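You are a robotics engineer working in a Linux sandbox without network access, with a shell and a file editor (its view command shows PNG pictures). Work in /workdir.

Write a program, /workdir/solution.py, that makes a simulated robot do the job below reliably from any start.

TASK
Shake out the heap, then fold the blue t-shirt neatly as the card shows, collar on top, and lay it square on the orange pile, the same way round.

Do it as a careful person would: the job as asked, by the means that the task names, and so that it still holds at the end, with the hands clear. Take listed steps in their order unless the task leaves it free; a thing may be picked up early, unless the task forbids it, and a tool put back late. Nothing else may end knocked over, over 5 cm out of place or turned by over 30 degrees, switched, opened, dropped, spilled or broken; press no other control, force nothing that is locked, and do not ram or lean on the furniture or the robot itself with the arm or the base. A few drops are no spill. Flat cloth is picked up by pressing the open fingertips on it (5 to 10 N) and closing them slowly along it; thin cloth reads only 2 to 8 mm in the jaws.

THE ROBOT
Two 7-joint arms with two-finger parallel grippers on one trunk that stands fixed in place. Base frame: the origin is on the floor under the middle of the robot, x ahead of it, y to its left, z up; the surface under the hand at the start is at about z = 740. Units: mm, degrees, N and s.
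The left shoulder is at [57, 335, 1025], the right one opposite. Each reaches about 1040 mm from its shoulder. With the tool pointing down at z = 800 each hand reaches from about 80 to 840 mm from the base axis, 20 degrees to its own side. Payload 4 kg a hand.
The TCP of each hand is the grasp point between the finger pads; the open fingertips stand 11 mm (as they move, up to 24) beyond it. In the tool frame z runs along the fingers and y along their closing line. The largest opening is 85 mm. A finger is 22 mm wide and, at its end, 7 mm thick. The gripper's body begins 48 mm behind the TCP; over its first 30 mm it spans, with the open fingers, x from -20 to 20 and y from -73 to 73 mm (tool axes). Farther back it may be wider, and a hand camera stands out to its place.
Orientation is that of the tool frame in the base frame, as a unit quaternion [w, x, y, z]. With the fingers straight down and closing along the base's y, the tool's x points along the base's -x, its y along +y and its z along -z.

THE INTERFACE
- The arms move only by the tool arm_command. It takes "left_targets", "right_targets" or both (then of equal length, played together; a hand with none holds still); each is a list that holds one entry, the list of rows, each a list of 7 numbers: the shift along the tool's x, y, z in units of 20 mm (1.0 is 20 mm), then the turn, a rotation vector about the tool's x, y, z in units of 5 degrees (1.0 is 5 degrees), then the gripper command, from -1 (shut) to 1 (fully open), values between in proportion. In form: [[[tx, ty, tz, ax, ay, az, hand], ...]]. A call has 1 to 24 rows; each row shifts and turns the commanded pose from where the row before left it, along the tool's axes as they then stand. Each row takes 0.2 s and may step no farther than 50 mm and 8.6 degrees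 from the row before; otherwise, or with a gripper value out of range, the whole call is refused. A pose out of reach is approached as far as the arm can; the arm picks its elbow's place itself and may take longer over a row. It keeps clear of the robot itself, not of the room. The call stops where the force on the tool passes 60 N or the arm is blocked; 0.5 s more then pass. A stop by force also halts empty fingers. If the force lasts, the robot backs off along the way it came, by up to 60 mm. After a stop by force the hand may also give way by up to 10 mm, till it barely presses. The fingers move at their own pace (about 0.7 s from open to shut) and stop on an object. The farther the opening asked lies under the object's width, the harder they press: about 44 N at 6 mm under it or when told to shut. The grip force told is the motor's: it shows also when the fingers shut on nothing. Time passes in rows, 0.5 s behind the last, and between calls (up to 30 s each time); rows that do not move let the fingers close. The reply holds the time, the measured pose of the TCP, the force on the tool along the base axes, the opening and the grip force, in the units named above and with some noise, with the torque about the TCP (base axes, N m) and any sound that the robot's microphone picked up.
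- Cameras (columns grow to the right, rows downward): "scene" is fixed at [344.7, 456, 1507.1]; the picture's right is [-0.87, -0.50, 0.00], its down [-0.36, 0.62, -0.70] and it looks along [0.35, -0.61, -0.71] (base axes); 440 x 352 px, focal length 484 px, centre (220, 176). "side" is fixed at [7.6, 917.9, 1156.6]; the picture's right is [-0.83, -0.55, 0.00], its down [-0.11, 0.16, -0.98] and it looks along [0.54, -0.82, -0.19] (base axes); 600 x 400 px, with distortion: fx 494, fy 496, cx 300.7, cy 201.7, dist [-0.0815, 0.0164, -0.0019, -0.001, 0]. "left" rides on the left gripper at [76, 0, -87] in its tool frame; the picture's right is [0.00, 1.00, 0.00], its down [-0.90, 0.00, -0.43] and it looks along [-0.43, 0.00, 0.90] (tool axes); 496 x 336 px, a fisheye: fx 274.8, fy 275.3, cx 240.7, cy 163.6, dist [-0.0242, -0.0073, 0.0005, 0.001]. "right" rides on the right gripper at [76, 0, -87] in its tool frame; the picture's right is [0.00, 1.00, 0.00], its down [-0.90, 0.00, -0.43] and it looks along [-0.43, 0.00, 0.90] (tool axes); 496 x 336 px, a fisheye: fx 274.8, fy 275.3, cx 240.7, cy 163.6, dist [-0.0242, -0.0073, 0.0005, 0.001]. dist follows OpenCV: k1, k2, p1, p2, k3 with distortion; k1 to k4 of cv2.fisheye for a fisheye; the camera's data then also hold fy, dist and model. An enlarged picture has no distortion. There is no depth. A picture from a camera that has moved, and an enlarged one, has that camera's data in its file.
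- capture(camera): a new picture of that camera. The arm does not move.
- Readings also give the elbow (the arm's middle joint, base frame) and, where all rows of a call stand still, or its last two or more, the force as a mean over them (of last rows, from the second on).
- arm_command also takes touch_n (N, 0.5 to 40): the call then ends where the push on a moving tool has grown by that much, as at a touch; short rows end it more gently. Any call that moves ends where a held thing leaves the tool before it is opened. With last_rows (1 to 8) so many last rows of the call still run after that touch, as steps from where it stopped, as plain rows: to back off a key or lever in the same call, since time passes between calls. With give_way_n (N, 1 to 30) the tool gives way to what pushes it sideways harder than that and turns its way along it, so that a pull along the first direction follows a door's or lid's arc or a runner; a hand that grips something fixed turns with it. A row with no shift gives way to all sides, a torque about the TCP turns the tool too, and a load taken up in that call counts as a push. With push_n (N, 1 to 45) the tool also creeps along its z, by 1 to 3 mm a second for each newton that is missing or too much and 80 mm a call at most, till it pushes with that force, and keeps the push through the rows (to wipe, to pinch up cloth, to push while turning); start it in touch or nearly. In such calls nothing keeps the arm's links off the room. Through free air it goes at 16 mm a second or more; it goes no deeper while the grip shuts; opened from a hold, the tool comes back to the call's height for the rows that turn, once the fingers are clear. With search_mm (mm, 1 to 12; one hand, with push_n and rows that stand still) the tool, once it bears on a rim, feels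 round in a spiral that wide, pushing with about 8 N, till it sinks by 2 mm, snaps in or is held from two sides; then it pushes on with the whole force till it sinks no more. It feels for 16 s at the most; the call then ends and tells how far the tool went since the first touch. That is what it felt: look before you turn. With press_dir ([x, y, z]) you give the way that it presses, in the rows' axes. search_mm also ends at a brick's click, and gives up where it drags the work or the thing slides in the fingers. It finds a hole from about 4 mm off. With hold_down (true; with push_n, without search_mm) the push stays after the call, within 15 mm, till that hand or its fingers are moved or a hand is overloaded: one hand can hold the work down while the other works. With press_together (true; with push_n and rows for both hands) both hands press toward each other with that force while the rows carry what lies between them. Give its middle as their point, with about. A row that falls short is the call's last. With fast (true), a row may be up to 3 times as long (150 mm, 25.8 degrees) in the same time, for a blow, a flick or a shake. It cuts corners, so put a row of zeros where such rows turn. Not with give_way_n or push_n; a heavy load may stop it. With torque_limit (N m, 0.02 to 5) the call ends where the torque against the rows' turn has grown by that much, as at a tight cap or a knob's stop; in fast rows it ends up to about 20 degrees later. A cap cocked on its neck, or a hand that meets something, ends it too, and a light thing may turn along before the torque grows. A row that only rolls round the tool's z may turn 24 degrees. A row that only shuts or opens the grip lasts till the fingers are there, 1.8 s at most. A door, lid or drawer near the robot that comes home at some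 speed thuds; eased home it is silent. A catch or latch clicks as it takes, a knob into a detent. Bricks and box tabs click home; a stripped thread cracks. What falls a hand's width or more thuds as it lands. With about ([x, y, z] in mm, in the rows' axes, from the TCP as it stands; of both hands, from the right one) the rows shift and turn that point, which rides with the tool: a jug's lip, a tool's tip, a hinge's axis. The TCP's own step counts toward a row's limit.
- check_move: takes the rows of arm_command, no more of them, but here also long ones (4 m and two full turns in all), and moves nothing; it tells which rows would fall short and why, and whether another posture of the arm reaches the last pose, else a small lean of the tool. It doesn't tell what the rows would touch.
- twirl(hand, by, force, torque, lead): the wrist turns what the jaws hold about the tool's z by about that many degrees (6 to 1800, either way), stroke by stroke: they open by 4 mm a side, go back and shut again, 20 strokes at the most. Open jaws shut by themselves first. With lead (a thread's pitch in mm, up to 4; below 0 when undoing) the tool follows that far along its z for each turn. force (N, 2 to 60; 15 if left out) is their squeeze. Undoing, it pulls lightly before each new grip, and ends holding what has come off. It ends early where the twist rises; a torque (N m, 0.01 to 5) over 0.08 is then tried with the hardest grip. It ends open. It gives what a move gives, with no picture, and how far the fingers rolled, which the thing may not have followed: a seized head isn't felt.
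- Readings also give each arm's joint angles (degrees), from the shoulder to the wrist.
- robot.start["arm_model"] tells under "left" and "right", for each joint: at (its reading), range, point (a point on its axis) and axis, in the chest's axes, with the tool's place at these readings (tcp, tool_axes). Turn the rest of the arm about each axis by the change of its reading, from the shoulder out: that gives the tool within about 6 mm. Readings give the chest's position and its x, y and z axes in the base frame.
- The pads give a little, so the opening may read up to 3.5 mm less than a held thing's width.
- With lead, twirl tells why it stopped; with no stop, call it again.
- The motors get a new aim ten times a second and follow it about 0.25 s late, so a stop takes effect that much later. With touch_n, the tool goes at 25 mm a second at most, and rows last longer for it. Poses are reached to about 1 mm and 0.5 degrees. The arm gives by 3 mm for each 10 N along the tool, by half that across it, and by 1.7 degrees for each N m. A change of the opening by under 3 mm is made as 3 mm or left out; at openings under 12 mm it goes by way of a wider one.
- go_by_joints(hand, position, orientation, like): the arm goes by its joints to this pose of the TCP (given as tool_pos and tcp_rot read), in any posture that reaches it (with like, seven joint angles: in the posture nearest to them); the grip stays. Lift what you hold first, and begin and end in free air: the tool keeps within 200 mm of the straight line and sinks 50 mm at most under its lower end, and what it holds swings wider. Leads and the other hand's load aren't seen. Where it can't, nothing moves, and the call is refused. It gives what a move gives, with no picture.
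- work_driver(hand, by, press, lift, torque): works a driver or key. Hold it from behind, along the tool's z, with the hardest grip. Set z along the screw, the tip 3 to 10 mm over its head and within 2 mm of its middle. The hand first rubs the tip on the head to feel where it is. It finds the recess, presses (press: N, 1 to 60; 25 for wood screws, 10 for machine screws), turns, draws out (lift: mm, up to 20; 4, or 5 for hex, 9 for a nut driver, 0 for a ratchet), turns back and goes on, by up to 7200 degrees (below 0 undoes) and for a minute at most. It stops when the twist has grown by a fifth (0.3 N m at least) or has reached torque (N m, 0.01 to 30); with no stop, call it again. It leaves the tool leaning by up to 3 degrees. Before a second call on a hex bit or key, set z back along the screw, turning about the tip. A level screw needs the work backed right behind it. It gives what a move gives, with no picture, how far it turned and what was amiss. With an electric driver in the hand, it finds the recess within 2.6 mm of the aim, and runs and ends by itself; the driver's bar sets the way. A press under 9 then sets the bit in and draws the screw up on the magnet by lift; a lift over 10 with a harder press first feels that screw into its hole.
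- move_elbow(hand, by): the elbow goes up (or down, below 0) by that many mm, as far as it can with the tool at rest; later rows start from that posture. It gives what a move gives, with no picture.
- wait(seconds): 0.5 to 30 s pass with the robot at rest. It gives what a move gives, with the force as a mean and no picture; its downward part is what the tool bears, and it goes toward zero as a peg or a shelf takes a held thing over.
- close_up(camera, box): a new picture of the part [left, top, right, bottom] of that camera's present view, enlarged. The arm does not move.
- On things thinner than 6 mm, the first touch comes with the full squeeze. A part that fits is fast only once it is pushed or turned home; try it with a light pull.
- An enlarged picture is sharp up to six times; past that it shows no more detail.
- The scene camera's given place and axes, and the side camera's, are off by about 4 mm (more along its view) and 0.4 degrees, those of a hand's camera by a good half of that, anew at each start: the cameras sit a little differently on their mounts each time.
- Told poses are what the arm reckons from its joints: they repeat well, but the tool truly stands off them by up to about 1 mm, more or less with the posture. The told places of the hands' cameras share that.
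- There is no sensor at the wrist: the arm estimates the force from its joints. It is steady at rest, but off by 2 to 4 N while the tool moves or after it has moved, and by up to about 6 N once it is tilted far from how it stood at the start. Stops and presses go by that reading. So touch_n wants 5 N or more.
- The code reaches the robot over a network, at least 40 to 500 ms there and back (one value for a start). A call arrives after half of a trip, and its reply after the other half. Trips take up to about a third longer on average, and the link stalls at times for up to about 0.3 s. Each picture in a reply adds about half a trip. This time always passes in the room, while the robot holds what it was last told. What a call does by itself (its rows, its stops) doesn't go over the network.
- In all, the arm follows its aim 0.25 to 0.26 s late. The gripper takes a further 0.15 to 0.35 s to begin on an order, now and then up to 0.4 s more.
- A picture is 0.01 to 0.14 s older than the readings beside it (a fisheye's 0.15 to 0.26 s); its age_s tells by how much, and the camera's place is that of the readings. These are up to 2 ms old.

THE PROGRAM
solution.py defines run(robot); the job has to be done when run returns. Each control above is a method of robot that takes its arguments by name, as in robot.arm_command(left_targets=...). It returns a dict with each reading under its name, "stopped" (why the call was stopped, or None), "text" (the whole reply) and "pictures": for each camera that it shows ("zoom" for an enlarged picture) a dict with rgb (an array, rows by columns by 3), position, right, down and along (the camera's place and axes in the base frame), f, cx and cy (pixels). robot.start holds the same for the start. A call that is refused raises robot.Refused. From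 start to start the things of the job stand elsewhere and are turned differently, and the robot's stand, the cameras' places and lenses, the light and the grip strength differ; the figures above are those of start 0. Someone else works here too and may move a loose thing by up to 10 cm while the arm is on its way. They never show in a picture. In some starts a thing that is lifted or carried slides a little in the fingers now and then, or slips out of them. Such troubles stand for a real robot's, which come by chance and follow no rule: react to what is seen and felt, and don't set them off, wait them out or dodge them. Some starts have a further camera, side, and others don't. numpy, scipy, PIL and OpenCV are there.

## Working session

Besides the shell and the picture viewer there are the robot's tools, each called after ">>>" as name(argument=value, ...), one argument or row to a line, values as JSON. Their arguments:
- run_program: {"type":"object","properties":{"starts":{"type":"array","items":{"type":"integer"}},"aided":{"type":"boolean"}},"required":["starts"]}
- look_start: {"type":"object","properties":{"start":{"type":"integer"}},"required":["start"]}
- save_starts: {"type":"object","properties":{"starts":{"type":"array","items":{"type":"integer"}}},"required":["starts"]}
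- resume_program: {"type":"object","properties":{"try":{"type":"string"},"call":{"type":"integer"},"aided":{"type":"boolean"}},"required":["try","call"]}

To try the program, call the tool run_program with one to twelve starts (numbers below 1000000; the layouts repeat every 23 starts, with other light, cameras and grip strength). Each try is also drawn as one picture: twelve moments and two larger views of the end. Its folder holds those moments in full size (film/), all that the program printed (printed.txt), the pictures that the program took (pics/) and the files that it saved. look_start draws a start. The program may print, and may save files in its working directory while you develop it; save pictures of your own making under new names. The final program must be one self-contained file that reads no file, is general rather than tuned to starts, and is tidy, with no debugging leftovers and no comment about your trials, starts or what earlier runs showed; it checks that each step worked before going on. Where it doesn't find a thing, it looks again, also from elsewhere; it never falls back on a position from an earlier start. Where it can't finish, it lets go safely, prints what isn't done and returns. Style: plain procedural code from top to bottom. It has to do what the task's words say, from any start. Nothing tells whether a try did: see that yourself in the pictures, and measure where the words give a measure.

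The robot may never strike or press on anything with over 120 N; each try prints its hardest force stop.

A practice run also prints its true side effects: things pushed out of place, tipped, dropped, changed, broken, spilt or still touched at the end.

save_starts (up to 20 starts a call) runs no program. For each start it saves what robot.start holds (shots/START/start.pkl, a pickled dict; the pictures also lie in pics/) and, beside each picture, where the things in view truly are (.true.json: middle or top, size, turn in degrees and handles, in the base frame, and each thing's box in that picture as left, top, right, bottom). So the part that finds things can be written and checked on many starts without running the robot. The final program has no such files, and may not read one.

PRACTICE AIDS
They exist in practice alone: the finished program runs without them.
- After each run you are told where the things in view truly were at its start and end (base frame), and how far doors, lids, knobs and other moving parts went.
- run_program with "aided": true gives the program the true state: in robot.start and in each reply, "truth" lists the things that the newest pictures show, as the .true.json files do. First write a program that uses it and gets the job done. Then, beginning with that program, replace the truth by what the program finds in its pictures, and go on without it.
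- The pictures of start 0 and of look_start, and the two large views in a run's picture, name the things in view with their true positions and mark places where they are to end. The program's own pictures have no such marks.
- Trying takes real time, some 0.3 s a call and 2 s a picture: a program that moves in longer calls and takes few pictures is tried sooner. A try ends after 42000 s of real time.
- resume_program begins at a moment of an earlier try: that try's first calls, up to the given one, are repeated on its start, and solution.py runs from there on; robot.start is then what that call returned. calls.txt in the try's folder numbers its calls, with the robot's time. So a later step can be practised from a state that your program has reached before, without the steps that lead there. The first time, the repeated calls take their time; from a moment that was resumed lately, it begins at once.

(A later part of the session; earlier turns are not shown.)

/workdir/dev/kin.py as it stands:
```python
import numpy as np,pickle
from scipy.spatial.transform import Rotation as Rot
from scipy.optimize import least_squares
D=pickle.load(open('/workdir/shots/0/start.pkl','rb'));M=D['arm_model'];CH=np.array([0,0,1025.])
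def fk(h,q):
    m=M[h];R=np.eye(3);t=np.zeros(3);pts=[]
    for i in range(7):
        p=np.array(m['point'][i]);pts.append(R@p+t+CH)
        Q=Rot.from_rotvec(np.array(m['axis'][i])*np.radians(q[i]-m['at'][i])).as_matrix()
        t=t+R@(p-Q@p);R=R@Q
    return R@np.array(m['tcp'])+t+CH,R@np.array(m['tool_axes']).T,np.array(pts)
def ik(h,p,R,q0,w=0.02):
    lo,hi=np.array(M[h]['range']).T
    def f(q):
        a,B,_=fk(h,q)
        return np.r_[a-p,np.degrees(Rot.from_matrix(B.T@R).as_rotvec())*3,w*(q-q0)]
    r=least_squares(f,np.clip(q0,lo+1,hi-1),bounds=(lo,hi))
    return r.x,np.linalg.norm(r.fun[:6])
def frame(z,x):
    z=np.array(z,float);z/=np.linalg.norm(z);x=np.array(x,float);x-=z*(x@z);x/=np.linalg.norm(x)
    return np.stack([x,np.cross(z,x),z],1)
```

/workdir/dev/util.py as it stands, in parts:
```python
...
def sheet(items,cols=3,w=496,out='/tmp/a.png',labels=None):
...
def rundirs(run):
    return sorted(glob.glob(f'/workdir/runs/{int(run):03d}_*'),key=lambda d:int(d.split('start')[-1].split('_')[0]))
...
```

View /workdir/start0/pics/000_scene.png

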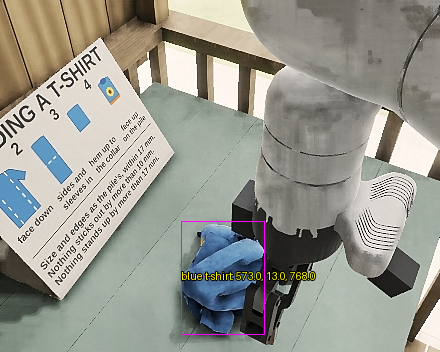

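```bash
cd /workdir/dev; cat util.py strip.py off.py mock.py last.sh; ls ../runs | tail -30; ls ../runs/019_start0; cat ../runs/019_start0/log.txt | cut -c1-220 | head -80; nproc
```

```text
import sys,json,glob,os
import numpy as np
from PIL import Image, ImageDraw
sys.path.insert(0,'/workdir/dev')
def load(f):
    f=f.replace('.png','')
    p=json.load(open(f+'.json'))
    for k in('position','right','down','along'):p[k]=np.array(p[k],float)
    p['rgb']=np.array(Image.open(f+'.png').convert('RGB'))
    return p
def sheet(items,cols=3,w=496,out='/tmp/a.png',labels=None):
    ims=[]
    for k,i in enumerate(items):
        lab=labels[k] if labels else (os.path.basename(i) if isinstance(i,str) else '')
        im=Image.open(i).convert('RGB') if isinstance(i,str) else Image.fromarray(i).convert('RGB')
        im=im.resize((w,int(im.height*w/im.width)),Image.LANCZOS)
        ImageDraw.Draw(im).text((3,3),str(lab),fill=(255,0,0))
        ims.append(im)
    rows=[ims[i:i+cols] for i in range(0,len(ims),cols)]
    o=Image.new('RGB',(min(cols,len(ims))*w,sum(max(i.height for i in r) for r in rows)));y=0
    for r in rows:
        for k,i in enumerate(r):o.paste(i,(k*w,y))
        y+=max(i.height for i in r)
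    o.save(out)
def pics(run,pat='*'):
    d=glob.glob(f'/workdir/runs/{int(run):03d}_*')[0]
    return sorted(glob.glob(f'{d}/pics/{pat}.png'))
import cv2
def grid(im,x=(100,1100),y=(-800,900),res=2.0,d=100):
    im=im.copy()
    for X in range(int(np.ceil(x[0]/d)*d),int(x[1]),d):
        r=int((x[1]-X)/res);im[r:r+1,::3]=(255,0,0);cv2.putText(im,str(X),(2,r-2),0,.35,(255,0,0))
    for Y in range(int(np.ceil(y[0]/d)*d),int(y[1]),d):
        c=int((y[1]-Y)/res);im[::3,c:c+1]=(255,0,0);cv2.putText(im,str(Y),(c+2,10),0,.35,(255,0,0))
    return im
def rundirs(run):
    return sorted(glob.glob(f'/workdir/runs/{int(run):03d}_*'),key=lambda d:int(d.split('start')[-1].split('_')[0]))
def views(run,keys,cols=None,w=240,starts=None,half=200):
    L=[];N=[]
    for d in rundirs(run):
        s=int(d.split('start')[-1].split('_')[0])
        if starts and s not in starts: continue
        yc=-110
        try: yc=[float(l.split('r: [')[1].split(',')[1]) for l in open(d+'/log.txt') if 'home r' in l][0]
        except Exception: pass
        for k in keys:
            f=sorted(glob.glob(f'{d}/v*_{k}.png'));c=int((640-yc)/2)
            L.append(np.array(Image.open(f[-1]))[60:370,c-half:c+half] if f else np.zeros((310,2*half,3),np.uint8));N.append(f'{s}{k}')
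    sheet(L,cols=cols or len(keys),w=w,labels=N)
def show(run,pats,cols=3,w=520):
    d=rundirs(run)[0];L=[]
    for p in pats:L+=sorted(glob.glob(f'{d}/{p}.png'))
    sheet(L,cols=cols,w=w)
from util import *
def strips(run,starts=None,n=14,w=130,skip=(),half=190,first=0,out='/tmp/a.png'):
    L=[];N=[]
    for d in rundirs(run):
        s=int(d.split('start')[-1].split('_')[0])
        if starts and s not in starts: continue
        mid=[float(l.split('middle ')[1].split()[0]) for l in open(d+'/log.txt') if 'survey near' in l]
        c=int((640-(mid[0] if mid else -80)-30)/2)
        fs=[f for f in sorted(glob.glob(d+'/v*.png')) if not any(k in f for k in ('survey',)+tuple(skip))][first:first+n]
        for k in range(n):
            if k<len(fs):
                cc=c if 'end' not in fs[k] else 150
                L.append(np.array(Image.open(fs[k]).convert('RGB'))[50:370,max(cc-half,0):max(cc-half,0)+2*half]);N.append(f'{s} '+os.path.basename(fs[k])[1:-4])
            else: L.append(np.zeros((320,2*half,3),np.uint8));N.append('')
    sheet(L,cols=n,w=w,labels=N,out=out)
import sys,os
sys.path.insert(0,'/workdir')
from util import *
os.makedirs('/tmp/w',exist_ok=True); os.chdir('/tmp/w')
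sys.dont_write_bytecode=True
import solution as X
from solution import *
class R: _n=0
S.update(robot=R(),t=0,room=True,near=250,far=790,right=-425,middle=-60,misses=0,print=0,pile_top=780,pile_edge=290,fold_y=-10)
S['pile_gap']=np.full((400,700),999.)
LOG=[]
X.log=lambda t,*a:LOG.append(t)
def crop(im,m,half=200,r=(50,380)):
    c=int(np.argwhere(m)[:,1].mean()); c=min(max(c,half),700-half)
    return im[r[0]:r[1],c-half:c+half]
def dot(im,p,col=(255,0,0),r=4): cv2.circle(im,tuple(int(v) for v in to_cell(np.asarray(p)[:2])),r,col,2)
from off import *
import kin
from scipy.spatial.transform import Rotation as Rot
class Mock:
    _n=0
    class Refused(Exception): pass
    def __init__(s,ik=True):
        s.t=0; s.ik=ik; s.q={h:np.array([10,10,-19,51,10,107,-25.]) for h in HANDS}; s.w={h:85 for h in HANDS}
        s.P={h:kin.fk(h,s.q[h])[:2] for h in HANDS}; s.worst=[]
    def rep(s):
        r=dict(stopped=None,text='',t=s.t,pictures={'scene':None,'left':None,'right':None})
        for h in HANDS:
            p,R=s.P[h]; x,y,z,w=Rot.from_matrix(R).as_quat()
            r.update({h+'_tool_pos':p.tolist(),h+'_tcp_rot':[w,x,y,z],h+'_grip_width':max(s.w[h],3),h+'_wrist_force':[0,0,0],h+'_joint angles':s.q[h].tolist()})
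        return r
    def capture(s,camera): return s.rep()
    def go_by_joints(s,hand,position,orientation,like):
        w,x,y,z=orientation; s.P[hand]=np.array(position),Rot.from_quat([x,y,z,w]).as_matrix(); s.q[hand]=kin.ik(hand,*s.P[hand],np.array(like,float))[0]; s.t+=5; return s.rep()
    def arm_command(s,left_targets=None,right_targets=None,fast=False,**o):
        s._n+=1; T={h:t[0] for h,t in (('left',left_targets),('right',right_targets)) if t}
        n={len(t) for t in T.values()}; assert len(n)==1; n=n.pop(); assert 1<=n<=24
        bad=[];mind=999;minj6=999;j7=0
        for i in range(n):
            for h,t in T.items():
                r=np.array(t[i]); k=3 if fast else 1
                assert np.linalg.norm(r[:3])*20<=50*k and np.linalg.norm(r[3:6])*5<=8.6*k and -1<=r[6]<=1,r
                p,R=s.P[h]; s.P[h]=p+R@r[:3]*20,R@Rot.from_rotvec(np.radians(r[3:6]*5)).as_matrix(); s.w[h]=(r[6]+1)*42.5
                if s.ik:
                    s.q[h],e=kin.ik(h,*s.P[h],s.q[h]); minj6=min(minj6,s.q[h][5]); j7=max(j7,abs(s.q[h][6]))
                    if e>3: bad.append((h[0],i,int(e)))
            if s.ik:
                pts={}
                for h in HANDS:
                    p,R,J=kin.fk(h,s.q[h]); pts[h]=np.concatenate([np.linspace(J[3],J[5],6),np.linspace(J[5],p-80*R[:,2],6)])
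                mind=min(mind,np.linalg.norm(pts['left'][:,None]-pts['right'][None],axis=2).min())
        s.t+=0.2*n+0.7
        if s.ik: print(f'  call {s._n} rows {n} t{s.t:.0f}',*[f'{h[0]}{np.round(s.P[h][0]).astype(int).tolist()} j{np.round(s.q[h]).astype(int).tolist()}'.replace(', ',',') for h in T],f'gap {mind:.0f} j6min {minj6:.0f} j7max {j7:.0f}','BAD %s'%bad[:4] if bad else '')
        return s.rep()
def shirt_mask(hem,az,stage='flat'):
    P={'flat':[(0,158),(-261,160),(-254,203),(-338,247),(-410,150),(-438,60),(-430,0)],'d':[(0,158),(-230,160),(-315,250),(-317,0)],
       'strip':[(0,93),(-420,93),(-438,60),(-430,0)],'packet':[(-218,93),(-420,93),(-438,60),(-430,0)]}[stage]
    P=np.array(P+[(a,-b) for a,b in P[::-1]],float); xy=np.array(hem)+P@np.array([heading(az),left_of(heading(az))])
    m=np.zeros((400,700),np.uint8); cv2.fillPoly(m,[np.rint(to_cell(xy)*8).astype(np.int32)],1,shift=3); return m>0
def setup(near=255,far=790,right=-425,pile=(435,391),ik=True):
    r=Mock(ik); S.update(robot=r,aim={},opening={h:85 for h in HANDS},misses=0,near=near,far=far,right=right,print=0); note(r.rep())
    m=np.zeros((400,700),np.uint8); a,b=to_cell([[pile[0]+110,pile[1]+90],[pile[0]-110,pile[1]-90]]).astype(int); m[a[1]:b[1],a[0]:b[0]]=1; note_pile(m>0)
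    X.log=lambda t,*a:print(t[:200]); X.save=lambda *a:None; go_look(); return r
#!/bin/bash
# usage: last.sh cols width patterns...
cd /workdir/dev; date; d=$(ls -d ../runs/* | tail -1); echo $d; cut -c1-420 $d/log.txt; tail -1 $d/calls.txt; rm -f /tmp/a.png
c=$1; w=$2; shift 2
python3 - "$@" <<F
import sys
from util import *
show(int('$d'.split('/')[-1][:3]),sys.argv[1:],cols=$c,w=$w)
F
017_start17
017_start18
017_start19
017_start2
017_start3
017_start7
018_start0
018_start1
018_start11
018_start12
018_start15
018_start17
018_start18
018_start2
018_start3
018_start5
018_start7
018_start9
019_start0
019_start10
019_start13
019_start14
019_start16
019_start17
019_start18
019_start3
019_start4
019_start6
019_start7
019_start8
calls.txt
film
film.png
log.txt
m000.png
m015.png
m023.png
m029.png
m037.png
m045.png
m053.png
m058.png
m067.png
m076.png
m078.png
m086.png
m092.png
m100.png
m108.png
m117.png
pics
printed.txt
solution.py
v000_survey.png
v015_tail.png
v023_tail.png
v029_diag.png
v037_pair.png
v045_hem-90n.png
v053_sh180f.png
v058_sh180f.png
v067_side.png
v076_badside.png
v078_tail.png
v086_tail.png
v092_diag.png
v100_pair.png
v108_hem-90n.png
v117_last.png
[2 9s 6r] home l:[450,190,1267] F-0 w85.2 j[10,10,-19,51,10,107,-25]
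[3 18s 12r] home r:[450,-190,1267] F2 w85.2 j[9,11,-22,51,11,108,-26]
[8 20s 15r] survey near 254.0 right -422.0 far 813.0 middle -60 fold_y 0
[10 27s 21r] STOP stopped in row 9 (left hand): the force on the tool changed by as much as was asked; the commanded pose now lies on the row's line, as far along as th l:[429,406,779] F1 w30.4 j[-11,32,1,118,-1,30,13]
[10 27s 21r] felt l:[429,406,779] F1 w30.4 j[-11,32,1,118,-1,30,13]
[12 30s 25r] pile {'middle': array([434.40106454, 395.40758424]), 'az': np.float64(-3.4406352535508518), 'length': np.float64(219.07724827125338), 'width': np.float64(178.63938781161062)} [117. 128. 139. 145. 155. 161.]
[15 33s 28r] truth [[522,55,742],[513,-37,742],[530,-74,741],[566,106,741],[656,-46,742]] 0.2 top813.0
[16 49s 244r] pinch r:[657,-43,743] F4 w6.8 j[22,65,-11,51,12,65,-55]
[18 57s 383r] hang r:[599,229,1311] F-0 w3.6 j[34,28,-27,50,25,46,-13]
[23 69s 507r] truth [[518,-16,745],[470,-85,741],[475,-214,772],[489,-143,781],[442,-362,763]] 0.31 top785.0
[24 86s 684r] pinch r:[526,-27,740] F3 w3.6 j[17,56,-30,81,32,52,19]
[26 95s 805r] hang r:[601,228,1310] F-1 w3.2 j[32,28,-30,50,28,46,-15]
[29 102s 904r] truth [[452,-353,771],[423,-155,751],[590,23,748],[512,-192,741],[475,-39,748]] 0.38 top793.0
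[30 109s 1000r] pinch l:[581,15,742] F4 w2.8 j[28,57,-6,69,6,55,-78]
[32 116s 1095r] STOP stopped in row 4 (left hand): the force on the tool changed by as much as was asked; the commanded pose now lies on the row's line, as far along as th l:[735,188,1150] F-1 w2.8 j[10,36,-1,38,-2,81,-7
[32 116s 1095r] stretched l:[735,188,1150] F-1 w2.8 j[10,36,-1,38,-2,81,-74] r:[736,-309,1151] F0 w3.6 j[-9,40,-32,33,22,88,56]
[33 119s 1151r] laid l:[368,179,751] F2 w2.8 j[26,33,0,126,0,21,-88] r:[370,-302,749] F0 w3.2 j[-8,33,-18,131,33,20,24]
[37 126s 1189r] truth [[352,-297,780],[428,-138,742],[366,168,744],[569,-208,741],[514,35,743]] 0.58 top783.0
[37 126s 1189r] hem misfit 11.6 az 12.0
[38 138s 1307r] pinch l:[364,158,742] F13 w5.2 j[17,36,-17,124,27,22,48] r:[562,-208,742] F6 w5.6 j[6,48,-12,91,13,42,-70]
[40 143s 1381r] stretched l:[735,175,1151] F-0 w4.4 j[2,39,-33,37,24,83,110] r:[735,-295,1151] F0 w5.2 j[0,37,-7,35,3,86,-78]
[41 147s 1431r] laid l:[392,164,750] F1 w4.4 j[9,38,-24,120,31,28,78] r:[393,-285,751] F0 w5.2 j[2,33,-7,127,12,21,-93]
[45 155s 1460r] truth [[653,-236,742],[624,47,742],[396,172,750],[402,-295,743],[465,-52,746]] 0.65 top769.0
[45 155s 1460r] hem misfit 4.1 az 2.0
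[45 155s 1460r] measure hem=[640.0, -81.0] az=-2.0 misfit=4.0 length=284.0 hem_waves=11.0 side_waves=74.0 shoulders=[285.0, 277.0] sleeves=[248.0, 149.0] face_up=False
[46 160s 1495r] pinch l:[620,41,743] F8 w2.8 j[25,59,-5,62,5,58,-28] r:[626,-217,742] F5 w4.4 j[1,55,-20,77,21,52,-28]
[48 168s 1576r] hung l:[641,228,1181] F-1 w2.8 j[3,34,-21,33,14,101,78] r:[380,228,1181] F-2 w2.8 j[47,30,-29,47,18,80,-163]
[49 172s 1620r] laid l:[638,-237,752] F2 w2.4 j[40,73,-18,34,20,55,42] r:[379,-236,753] F0 w2.8 j[8,32,-11,130,23,16,-136]
[53 181s 1649r] truth [[378,-261,742],[656,-249,748],[646,81,742],[354,26,741],[505,167,742]] 0.89 top776.0
[53 181s 1649r] hem misfit 4.9 az -90.0
[53 181s 1649r] measure hem=[512.0, -248.0] az=-89.0 misfit=5.0 length=434.0 hem_waves=13.0 side_waves=18.0 shoulders=[407.0, 392.0] sleeves=[184.0, 187.0] face_up=True
[53 181s 1649r] across [-135.  135.]
[54 187s 1685r] pinch l:[375,110,743] F13 w0.0 j[40,36,3,123,8,17,-47] r:[642,131,743] F6 w2.0 j[32,75,-38,36,46,71,-55]
[54 187s 1685r] put_down l:[375,110,743] F13 w0.0 j[40,36,3,123,8,17,-47] r:[642,131,743] F6 w2.0 j[32,75,-38,36,46,71,-55]
[58 194s 1732r] truth [[374,-258,742],[660,-244,745],[646,82,742],[351,30,741],[505,165,742]] 0.88 top775.0
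[58 194s 1732r] hem misfit 4.2 az -88.0
[58 194s 1732r] measure hem=[513.0, -245.0] az=-89.0 misfit=4.0 length=427.0 hem_waves=11.0 side_waves=20.0 shoulders=[398.0, 384.0] sleeves=[185.0, 188.0] face_up=True
[58 194s 1732r] across [-135.  135.]
[59 200s 1766r] pinch l:[374,98,743] F11 w2.0 j[43,35,3,124,15,15,-56] r:[643,120,742] F7 w2.8 j[31,75,-38,34,44,72,-53]
[61 207s 1863r] hung l:[780,138,1139] F-0 w2.0 j[8,42,-25,33,20,76,72] r:[779,-140,1140] F-0 w2.8 j[6,44,-34,32,29,78,-118]
[63 212s 1923r] laid l:[357,137,751] F2 w2.0 j[19,36,-18,123,26,25,33] r:[359,-138,748] F1 w2.8 j[19,36,-19,123,29,24,-158]
[67 219s 1953r] truth [[730,171,742],[731,-139,750],[428,-218,754],[409,216,749],[318,4,743]] 0.92 top769.0
[67 219s 1953r] hem misfit 2.7 az 0.0
[67 219s 1953r] measure hem=[731.0, 20.0] az=2.0 misfit=3.0 length=432.0 hem_waves=5.0 side_waves=24.0 shoulders=[394.0, 404.0] sleeves=[220.0, 223.0] face_up=False
[68 226s 1979r] pinch l:[422,211,743] F12 w1.6 j[16,37,-3,119,4,24,-24] r:[708,161,746] F6 w1.2 j[36,75,-30,36,54,58,-62]
[69 228s 2005r] STOP stopped in row 9 (right hand): the held thing left the tool; the commanded pose is now the measured one l:[428,4,776] F2 w1.6 j[40,35,-1,114,1,14,-43] r:[711,68,760] F-1 w0.0 j[14,77,-49,35,35,66,-34
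[69 228s 2005r] put_down l:[428,4,776] F2 w1.6 j[40,35,-1,114,1,14,-43] r:[711,68,760] F-1 w0.0 j[14,77,-49,35,35,66,-34]
[76 241s 2106r] truth [[725,98,759],[733,-136,751],[427,-219,754],[484,25,769],[317,2,742]] 0.76 top771.0
[76 241s 2106r] side 1 line 88 left [99, 111, 118, 124, 125, 126, 118, 109, 97, 84] right [-154, -154, -153, -154, -154, -151, -169, -214, -209, -171]
[78 241s 2107r] truth [[725,98,759],[733,-136,751],[427,-219,754],[484,25,769],[317,2,742]] 0.76 top771.0
[79 249s 2149r] pinch r:[723,-123,742] F4 w2.8 j[9,73,-34,37,33,76,-70]
[81 258s 2247r] hang r:[599,228,1311] F-0 w2.8 j[24,34,-56,49,52,52,-25]
[86 269s 2316r] truth [[602,-136,743],[439,-376,756],[502,-51,750],[435,108,748],[589,-81,759]] 0.44 top805.0
[87 277s 2359r] pinch r:[428,98,742] F7 w3.2 j[22,67,-58,79,58,66,18]
[89 286s 2440r] hang r:[600,228,1310] F-1 w3.2 j[22,34,-60,50,55,52,-26]
[92 294s 2527r] truth [[396,-55,742],[661,21,756],[533,40,745],[452,-359,770],[526,-212,746]] 0.39 top791.0
[93 305s 2640r] pinch l:[660,12,740] F3 w3.2 j[30,67,6,45,-6,68,-76]
[95 311s 2709r] stretched l:[735,195,1149] F-0 w3.2 j[14,36,11,39,-10,81,-87] r:[735,-316,1150] F1 w3.2 j[-16,46,-66,33,51,94,58]
[96 315s 2752r] laid l:[369,184,750] F2 w2.8 j[30,33,7,127,-11,20,-94] r:[370,-305,748] F2 w3.2 j[-34,48,-57,131,69,42,-1]
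[100 323s 2784r] truth [[452,-48,742],[298,137,742],[584,45,741],[369,-328,774],[536,-210,742]] 0.63 top775.0
[100 323s 2784r] hem misfit 12.4 az -10.0
[101 335s 2973r] pinch l:[578,44,742] F7 w2.8 j[29,55,1,73,-2,52,-73] r:[368,-318,744] F18 w6.8 j[-9,35,-20,131,44,22,-138]
[103 340s 3094r] STOP stopped in row 2 (left hand): the force on the tool changed by as much as was asked; the commanded pose now lies on the row's line, as far along as th l:[735,168,1151] F0 w2.8 j[16,37,9,37,-8,82,-86
[103 340s 3094r] stretched l:[735,168,1151] F0 w2.8 j[16,37,9,37,-8,82,-86] r:[735,-288,1150] F-0 w4.0 j[-10,42,-47,33,35,90,-73]
[104 344s 3164r] laid l:[395,157,750] F1 w2.8 j[32,35,6,120,-8,25,-96] r:[395,-280,750] F1 w4.0 j[-16,38,-34,126,48,29,-113]
[108 351s 3215r] truth [[650,-211,742],[659,91,744],[400,153,752],[383,-321,750],[461,-93,747]] 0.67 top767.0
[108 351s 3215r] hem misfit 3.2 az 0.0
[108 351s 3215r] measure hem=[655.0, -62.0] az=2.0 misfit=3.0 length=301.0 hem_waves=7.0 side_waves=76.0 shoulders=[292.0, 300.0] sleeves=[215.0, 246.0] face_up=False
[109 357s 3256r] pinch l:[640,76,742] F6 w1.2 j[22,60,-4,61,5,59,-29] r:[634,-193,742] F5 w2.4 j[-10,66,-53,72,53,66,-44]
[111 364s 3346r] hung l:[645,230,1182] F-0 w0.8 j[3,33,-21,34,14,99,71] r:[371,227,1181] F-2 w2.4 j[-94,-38,-104,47,-53,92,-123]
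[112 369s 3408r] laid l:[643,-235,751] F1 w0.8 j[39,73,-18,36,20,54,35] r:[373,-235,750] F0 w2.4 j[-128,-43,-125,130,-64,38,-38]
[115 384s 3448r] home r:[450,-220,1266] F0 w84.8 j[6,9,-18,53,8,106,-20]
[117 384s 3450r] truth [[362,-250,745],[651,-262,748],[649,39,741],[351,25,742],[467,157,742]] 0.87 top777.0
[117 384s 3450r] TIME UP
2
```

```bash
cd /workdir/dev; rm -f /tmp/a.png; python3 - <<E
from util import *
L=[];N=[]
for d in rundirs(19):
    s=int(d.split('start')[-1])
    fs=sorted(glob.glob(d+'/v*hem*.png'))
    if not fs: continue
    im=np.array(Image.open(fs[0]).convert('RGB'))
    L.append(im[60:340,170:560]);N.append(f'{s} '+os.path.basename(fs[0]))
sheet(L,cols=4,w=390,labels=N)
E
for s in 0 3 4 6 8 14 16 17; do echo $s; grep -m1 survey ../runs/019_start$s/log.txt; grep -m1 -B4 measure ../runs/019_start$s/log.txt | cut -c1-180 | grep -v misfit\ ; done; sed -n 36,48p ../runs/019_start0/calls.txt | cut -c1-150
```

```text
0
[8 20s 15r] survey near 254.0 right -422.0 far 813.0 middle -60 fold_y 0
[40 143s 1381r] stretched l:[735,175,1151] F-0 w4.4 j[2,39,-33,37,24,83,110] r:[735,-295,1151] F0 w5.2 j[0,37,-7,35,3,86,-78]
[41 147s 1431r] laid l:[392,164,750] F1 w4.4 j[9,38,-24,120,31,28,78] r:[393,-285,751] F0 w5.2 j[2,33,-7,127,12,21,-93]
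[45 155s 1460r] truth [[653,-236,742],[624,47,742],[396,172,750],[402,-295,743],[465,-52,746]] 0.65 top769.0
[45 155s 1460r] measure hem=[640.0, -81.0] az=-2.0 misfit=4.0 length=284.0 hem_waves=11.0 side_waves=74.0 shoulders=[285.0, 277.0] sleeves=[248.0, 149.0] face_up=False
3
[8 19s 16r] survey near 251.0 right -533.0 far 795.8 middle -168 fold_y -104
[40 124s 1190r] stretched l:[734,66,1151] F1 w6.0 j[8,42,-41,37,31,78,88] r:[735,-402,1150] F0 w3.2 j[-7,39,2,31,-4,89,-60]
[41 127s 1243r] laid l:[393,55,748] F3 w5.6 j[18,45,-33,108,38,38,48] r:[390,-389,751] F2 w3.2 j[-10,32,1,127,-1,20,-55]
[45 135s 1273r] truth [[655,-308,742],[605,-25,746],[365,84,747],[397,-392,751],[446,-149,746]] 0.63 top769.0
[45 135s 1274r] measure hem=[641.0, -166.0] az=2.0 misfit=6.0 length=285.0 hem_waves=23.0 side_waves=46.0 shoulders=[274.0, 284.0] sleeves=[256.0, 211.0] face_up=False
4
[8 20s 16r] survey near 255.0 right -425.0 far 785.0 middle -58 fold_y 0
[40 137s 1282r] stretched l:[735,174,1150] F-1 w3.8 j[2,39,-32,36,23,83,100] r:[736,-295,1150] F-1 w3.1 j[0,38,-8,34,5,87,-74]
[41 141s 1331r] laid l:[394,163,751] F0 w3.8 j[9,38,-25,120,32,29,65] r:[395,-284,751] F-1 w3.1 j[2,33,-7,127,11,21,-87]
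[45 148s 1364r] truth [[677,-215,742],[647,84,742],[378,178,757],[396,-295,748],[476,-55,751]] 0.68 top771.0
[45 148s 1364r] measure hem=[670.0, -62.0] az=0.0 misfit=3.0 length=299.0 hem_waves=11.0 side_waves=40.0 shoulders=[296.0, 297.0] sleeves=[246.0, 235.0] face_up=False
6
[8 20s 15r] survey near 255.0 right -426.0 far 793.6 middle -55 fold_y 0
[40 127s 1149r] stretched l:[735,177,1150] F1 w3.2 j[4,38,-26,36,18,82,93] r:[735,-293,1150] F-0 w3.2 j[2,37,-2,35,0,86,-72]
[41 131s 1195r] laid l:[395,164,751] F-1 w3.2 j[13,37,-18,120,25,27,63] r:[396,-282,750] F2 w3.2 j[6,33,-3,127,5,20,-80]
[45 139s 1229r] truth [[671,-228,742],[650,85,742],[392,172,752],[400,-295,749],[480,-57,747]] 0.68 top771.0
[45 139s 1229r] measure hem=[666.0, -64.0] az=0.0 misfit=3.0 length=299.0 hem_waves=6.0 side_waves=36.0 shoulders=[298.0, 297.0] sleeves=[242.0, 232.0] face_up=False
8
[8 19s 15r] survey near 258.0 right -537.0 far 802.0 middle -174 fold_y -110
[40 130s 1236r] stretched l:[734,54,1149] F2 w4.0 j[10,40,-36,39,27,75,96] r:[735,-399,1149] F-2 w4.3 j[-2,39,16,31,-14,90,-56]
[41 134s 1293r] laid l:[400,41,750] F0 w4.0 j[22,44,-27,106,32,37,62] r:[399,-389,751] F-1 w4.3 j[-3,33,10,126,-15,22,-40]
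[45 142s 1339r] truth [[638,-321,742],[610,-21,746],[356,63,750],[400,-396,747],[461,-150,746]] 0.64 top770.0
[45 142s 1339r] measure hem=[632.0, -171.0] az=1.0 misfit=3.0 length=277.0 hem_waves=9.0 side_waves=74.0 shoulders=[274.0, 273.0] sleeves=[247.0, 136.0] face_up=False
14
[8 18s 14r] survey near 254.0 right -517.0 far 762.0 middle -156 fold_y -94
[40 123s 1142r] stretched l:[735,78,1150] F-2 w4.9 j[6,41,-43,39,32,77,86] r:[735,-390,1149] F-1 w3.6 j[-3,39,10,31,-9,90,-66]
[41 127s 1197r] laid l:[396,66,749] F-2 w4.9 j[16,44,-34,110,40,38,45] r:[394,-379,750] F0 w3.6 j[-5,33,5,127,-8,20,-56]
[45 135s 1232r] truth [[628,-323,742],[628,-30,743],[395,71,752],[407,-382,746],[478,-155,747]] 0.6 top769.0
[45 135s 1232r] measure hem=[629.0, -174.0] az=-2.0 misfit=3.0 length=263.0 hem_waves=6.0 side_waves=84.0 shoulders=[264.0, 257.0] sleeves=[215.0, -154.0] face_up=False
16
[8 20s 15r] survey near 207.0 right -470.0 far 759.8 middle -104 fold_y -38
[40 128s 1196r] stretched l:[735,128,1150] F-2 w5.2 j[5,39,-32,37,22,80,92] r:[735,-341,1150] F2 w6.0 j[-2,39,-2,31,0,90,-72]
[41 132s 1249r] laid l:[347,117,750] F0 w3.6 j[20,37,-23,123,32,26,50] r:[347,-328,750] F1 w5.6 j[-1,30,-1,135,2,16,-75]
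[45 139s 1277r] truth [[603,-290,747],[606,6,742],[341,130,759],[354,-332,755],[430,-97,746]] 0.66 top774.0
[45 139s 1277r] measure hem=[605.0, -127.0] az=-3.0 misfit=4.0 length=284.0 hem_waves=7.0 side_waves=68.0 shoulders=[285.0, 277.0] sleeves=[247.0, 140.0] face_up=False
17
[8 18s 15r] survey near 255.0 right -622.0 far 783.8 middle -260 fold_y -198
[40 135s 1178r] stretched l:[735,-21,1149] F0 w2.9 j[13,43,-42,39,34,69,88] r:[735,-491,1150] F0 w3.2 j[-9,40,20,30,-18,88,-56]
[41 139s 1232r] laid l:[396,-34,749] F0 w2.9 j[26,51,-35,95,38,47,50] r:[395,-481,750] F2 w3.2 j[-15,35,13,122,-19,25,-30]
[45 147s 1269r] truth [[644,-395,750],[604,-122,742],[394,-25,752],[389,-492,745],[459,-249,757]] 0.62 top772.0
[45 147s 1269r] measure hem=[632.0, -255.0] az=3.0 misfit=4.0 length=280.0 hem_waves=12.0 side_waves=86.0 shoulders=[270.0, 280.0] sleeves=[136.0, 159.0] face_up=False
36 126.3 s capture
37 137.6 s arm_command
38 141.0 s arm_command
39 143.0 s arm_command
40 146.7 s arm_command
41 149.3 s arm_command
42 154.6 s arm_command
43 154.7 s capture
44 154.9 s capture
45 160.4 s arm_command
46 162.0 s arm_command
47 167.7 s arm_command
48 172.3 s arm_command
```

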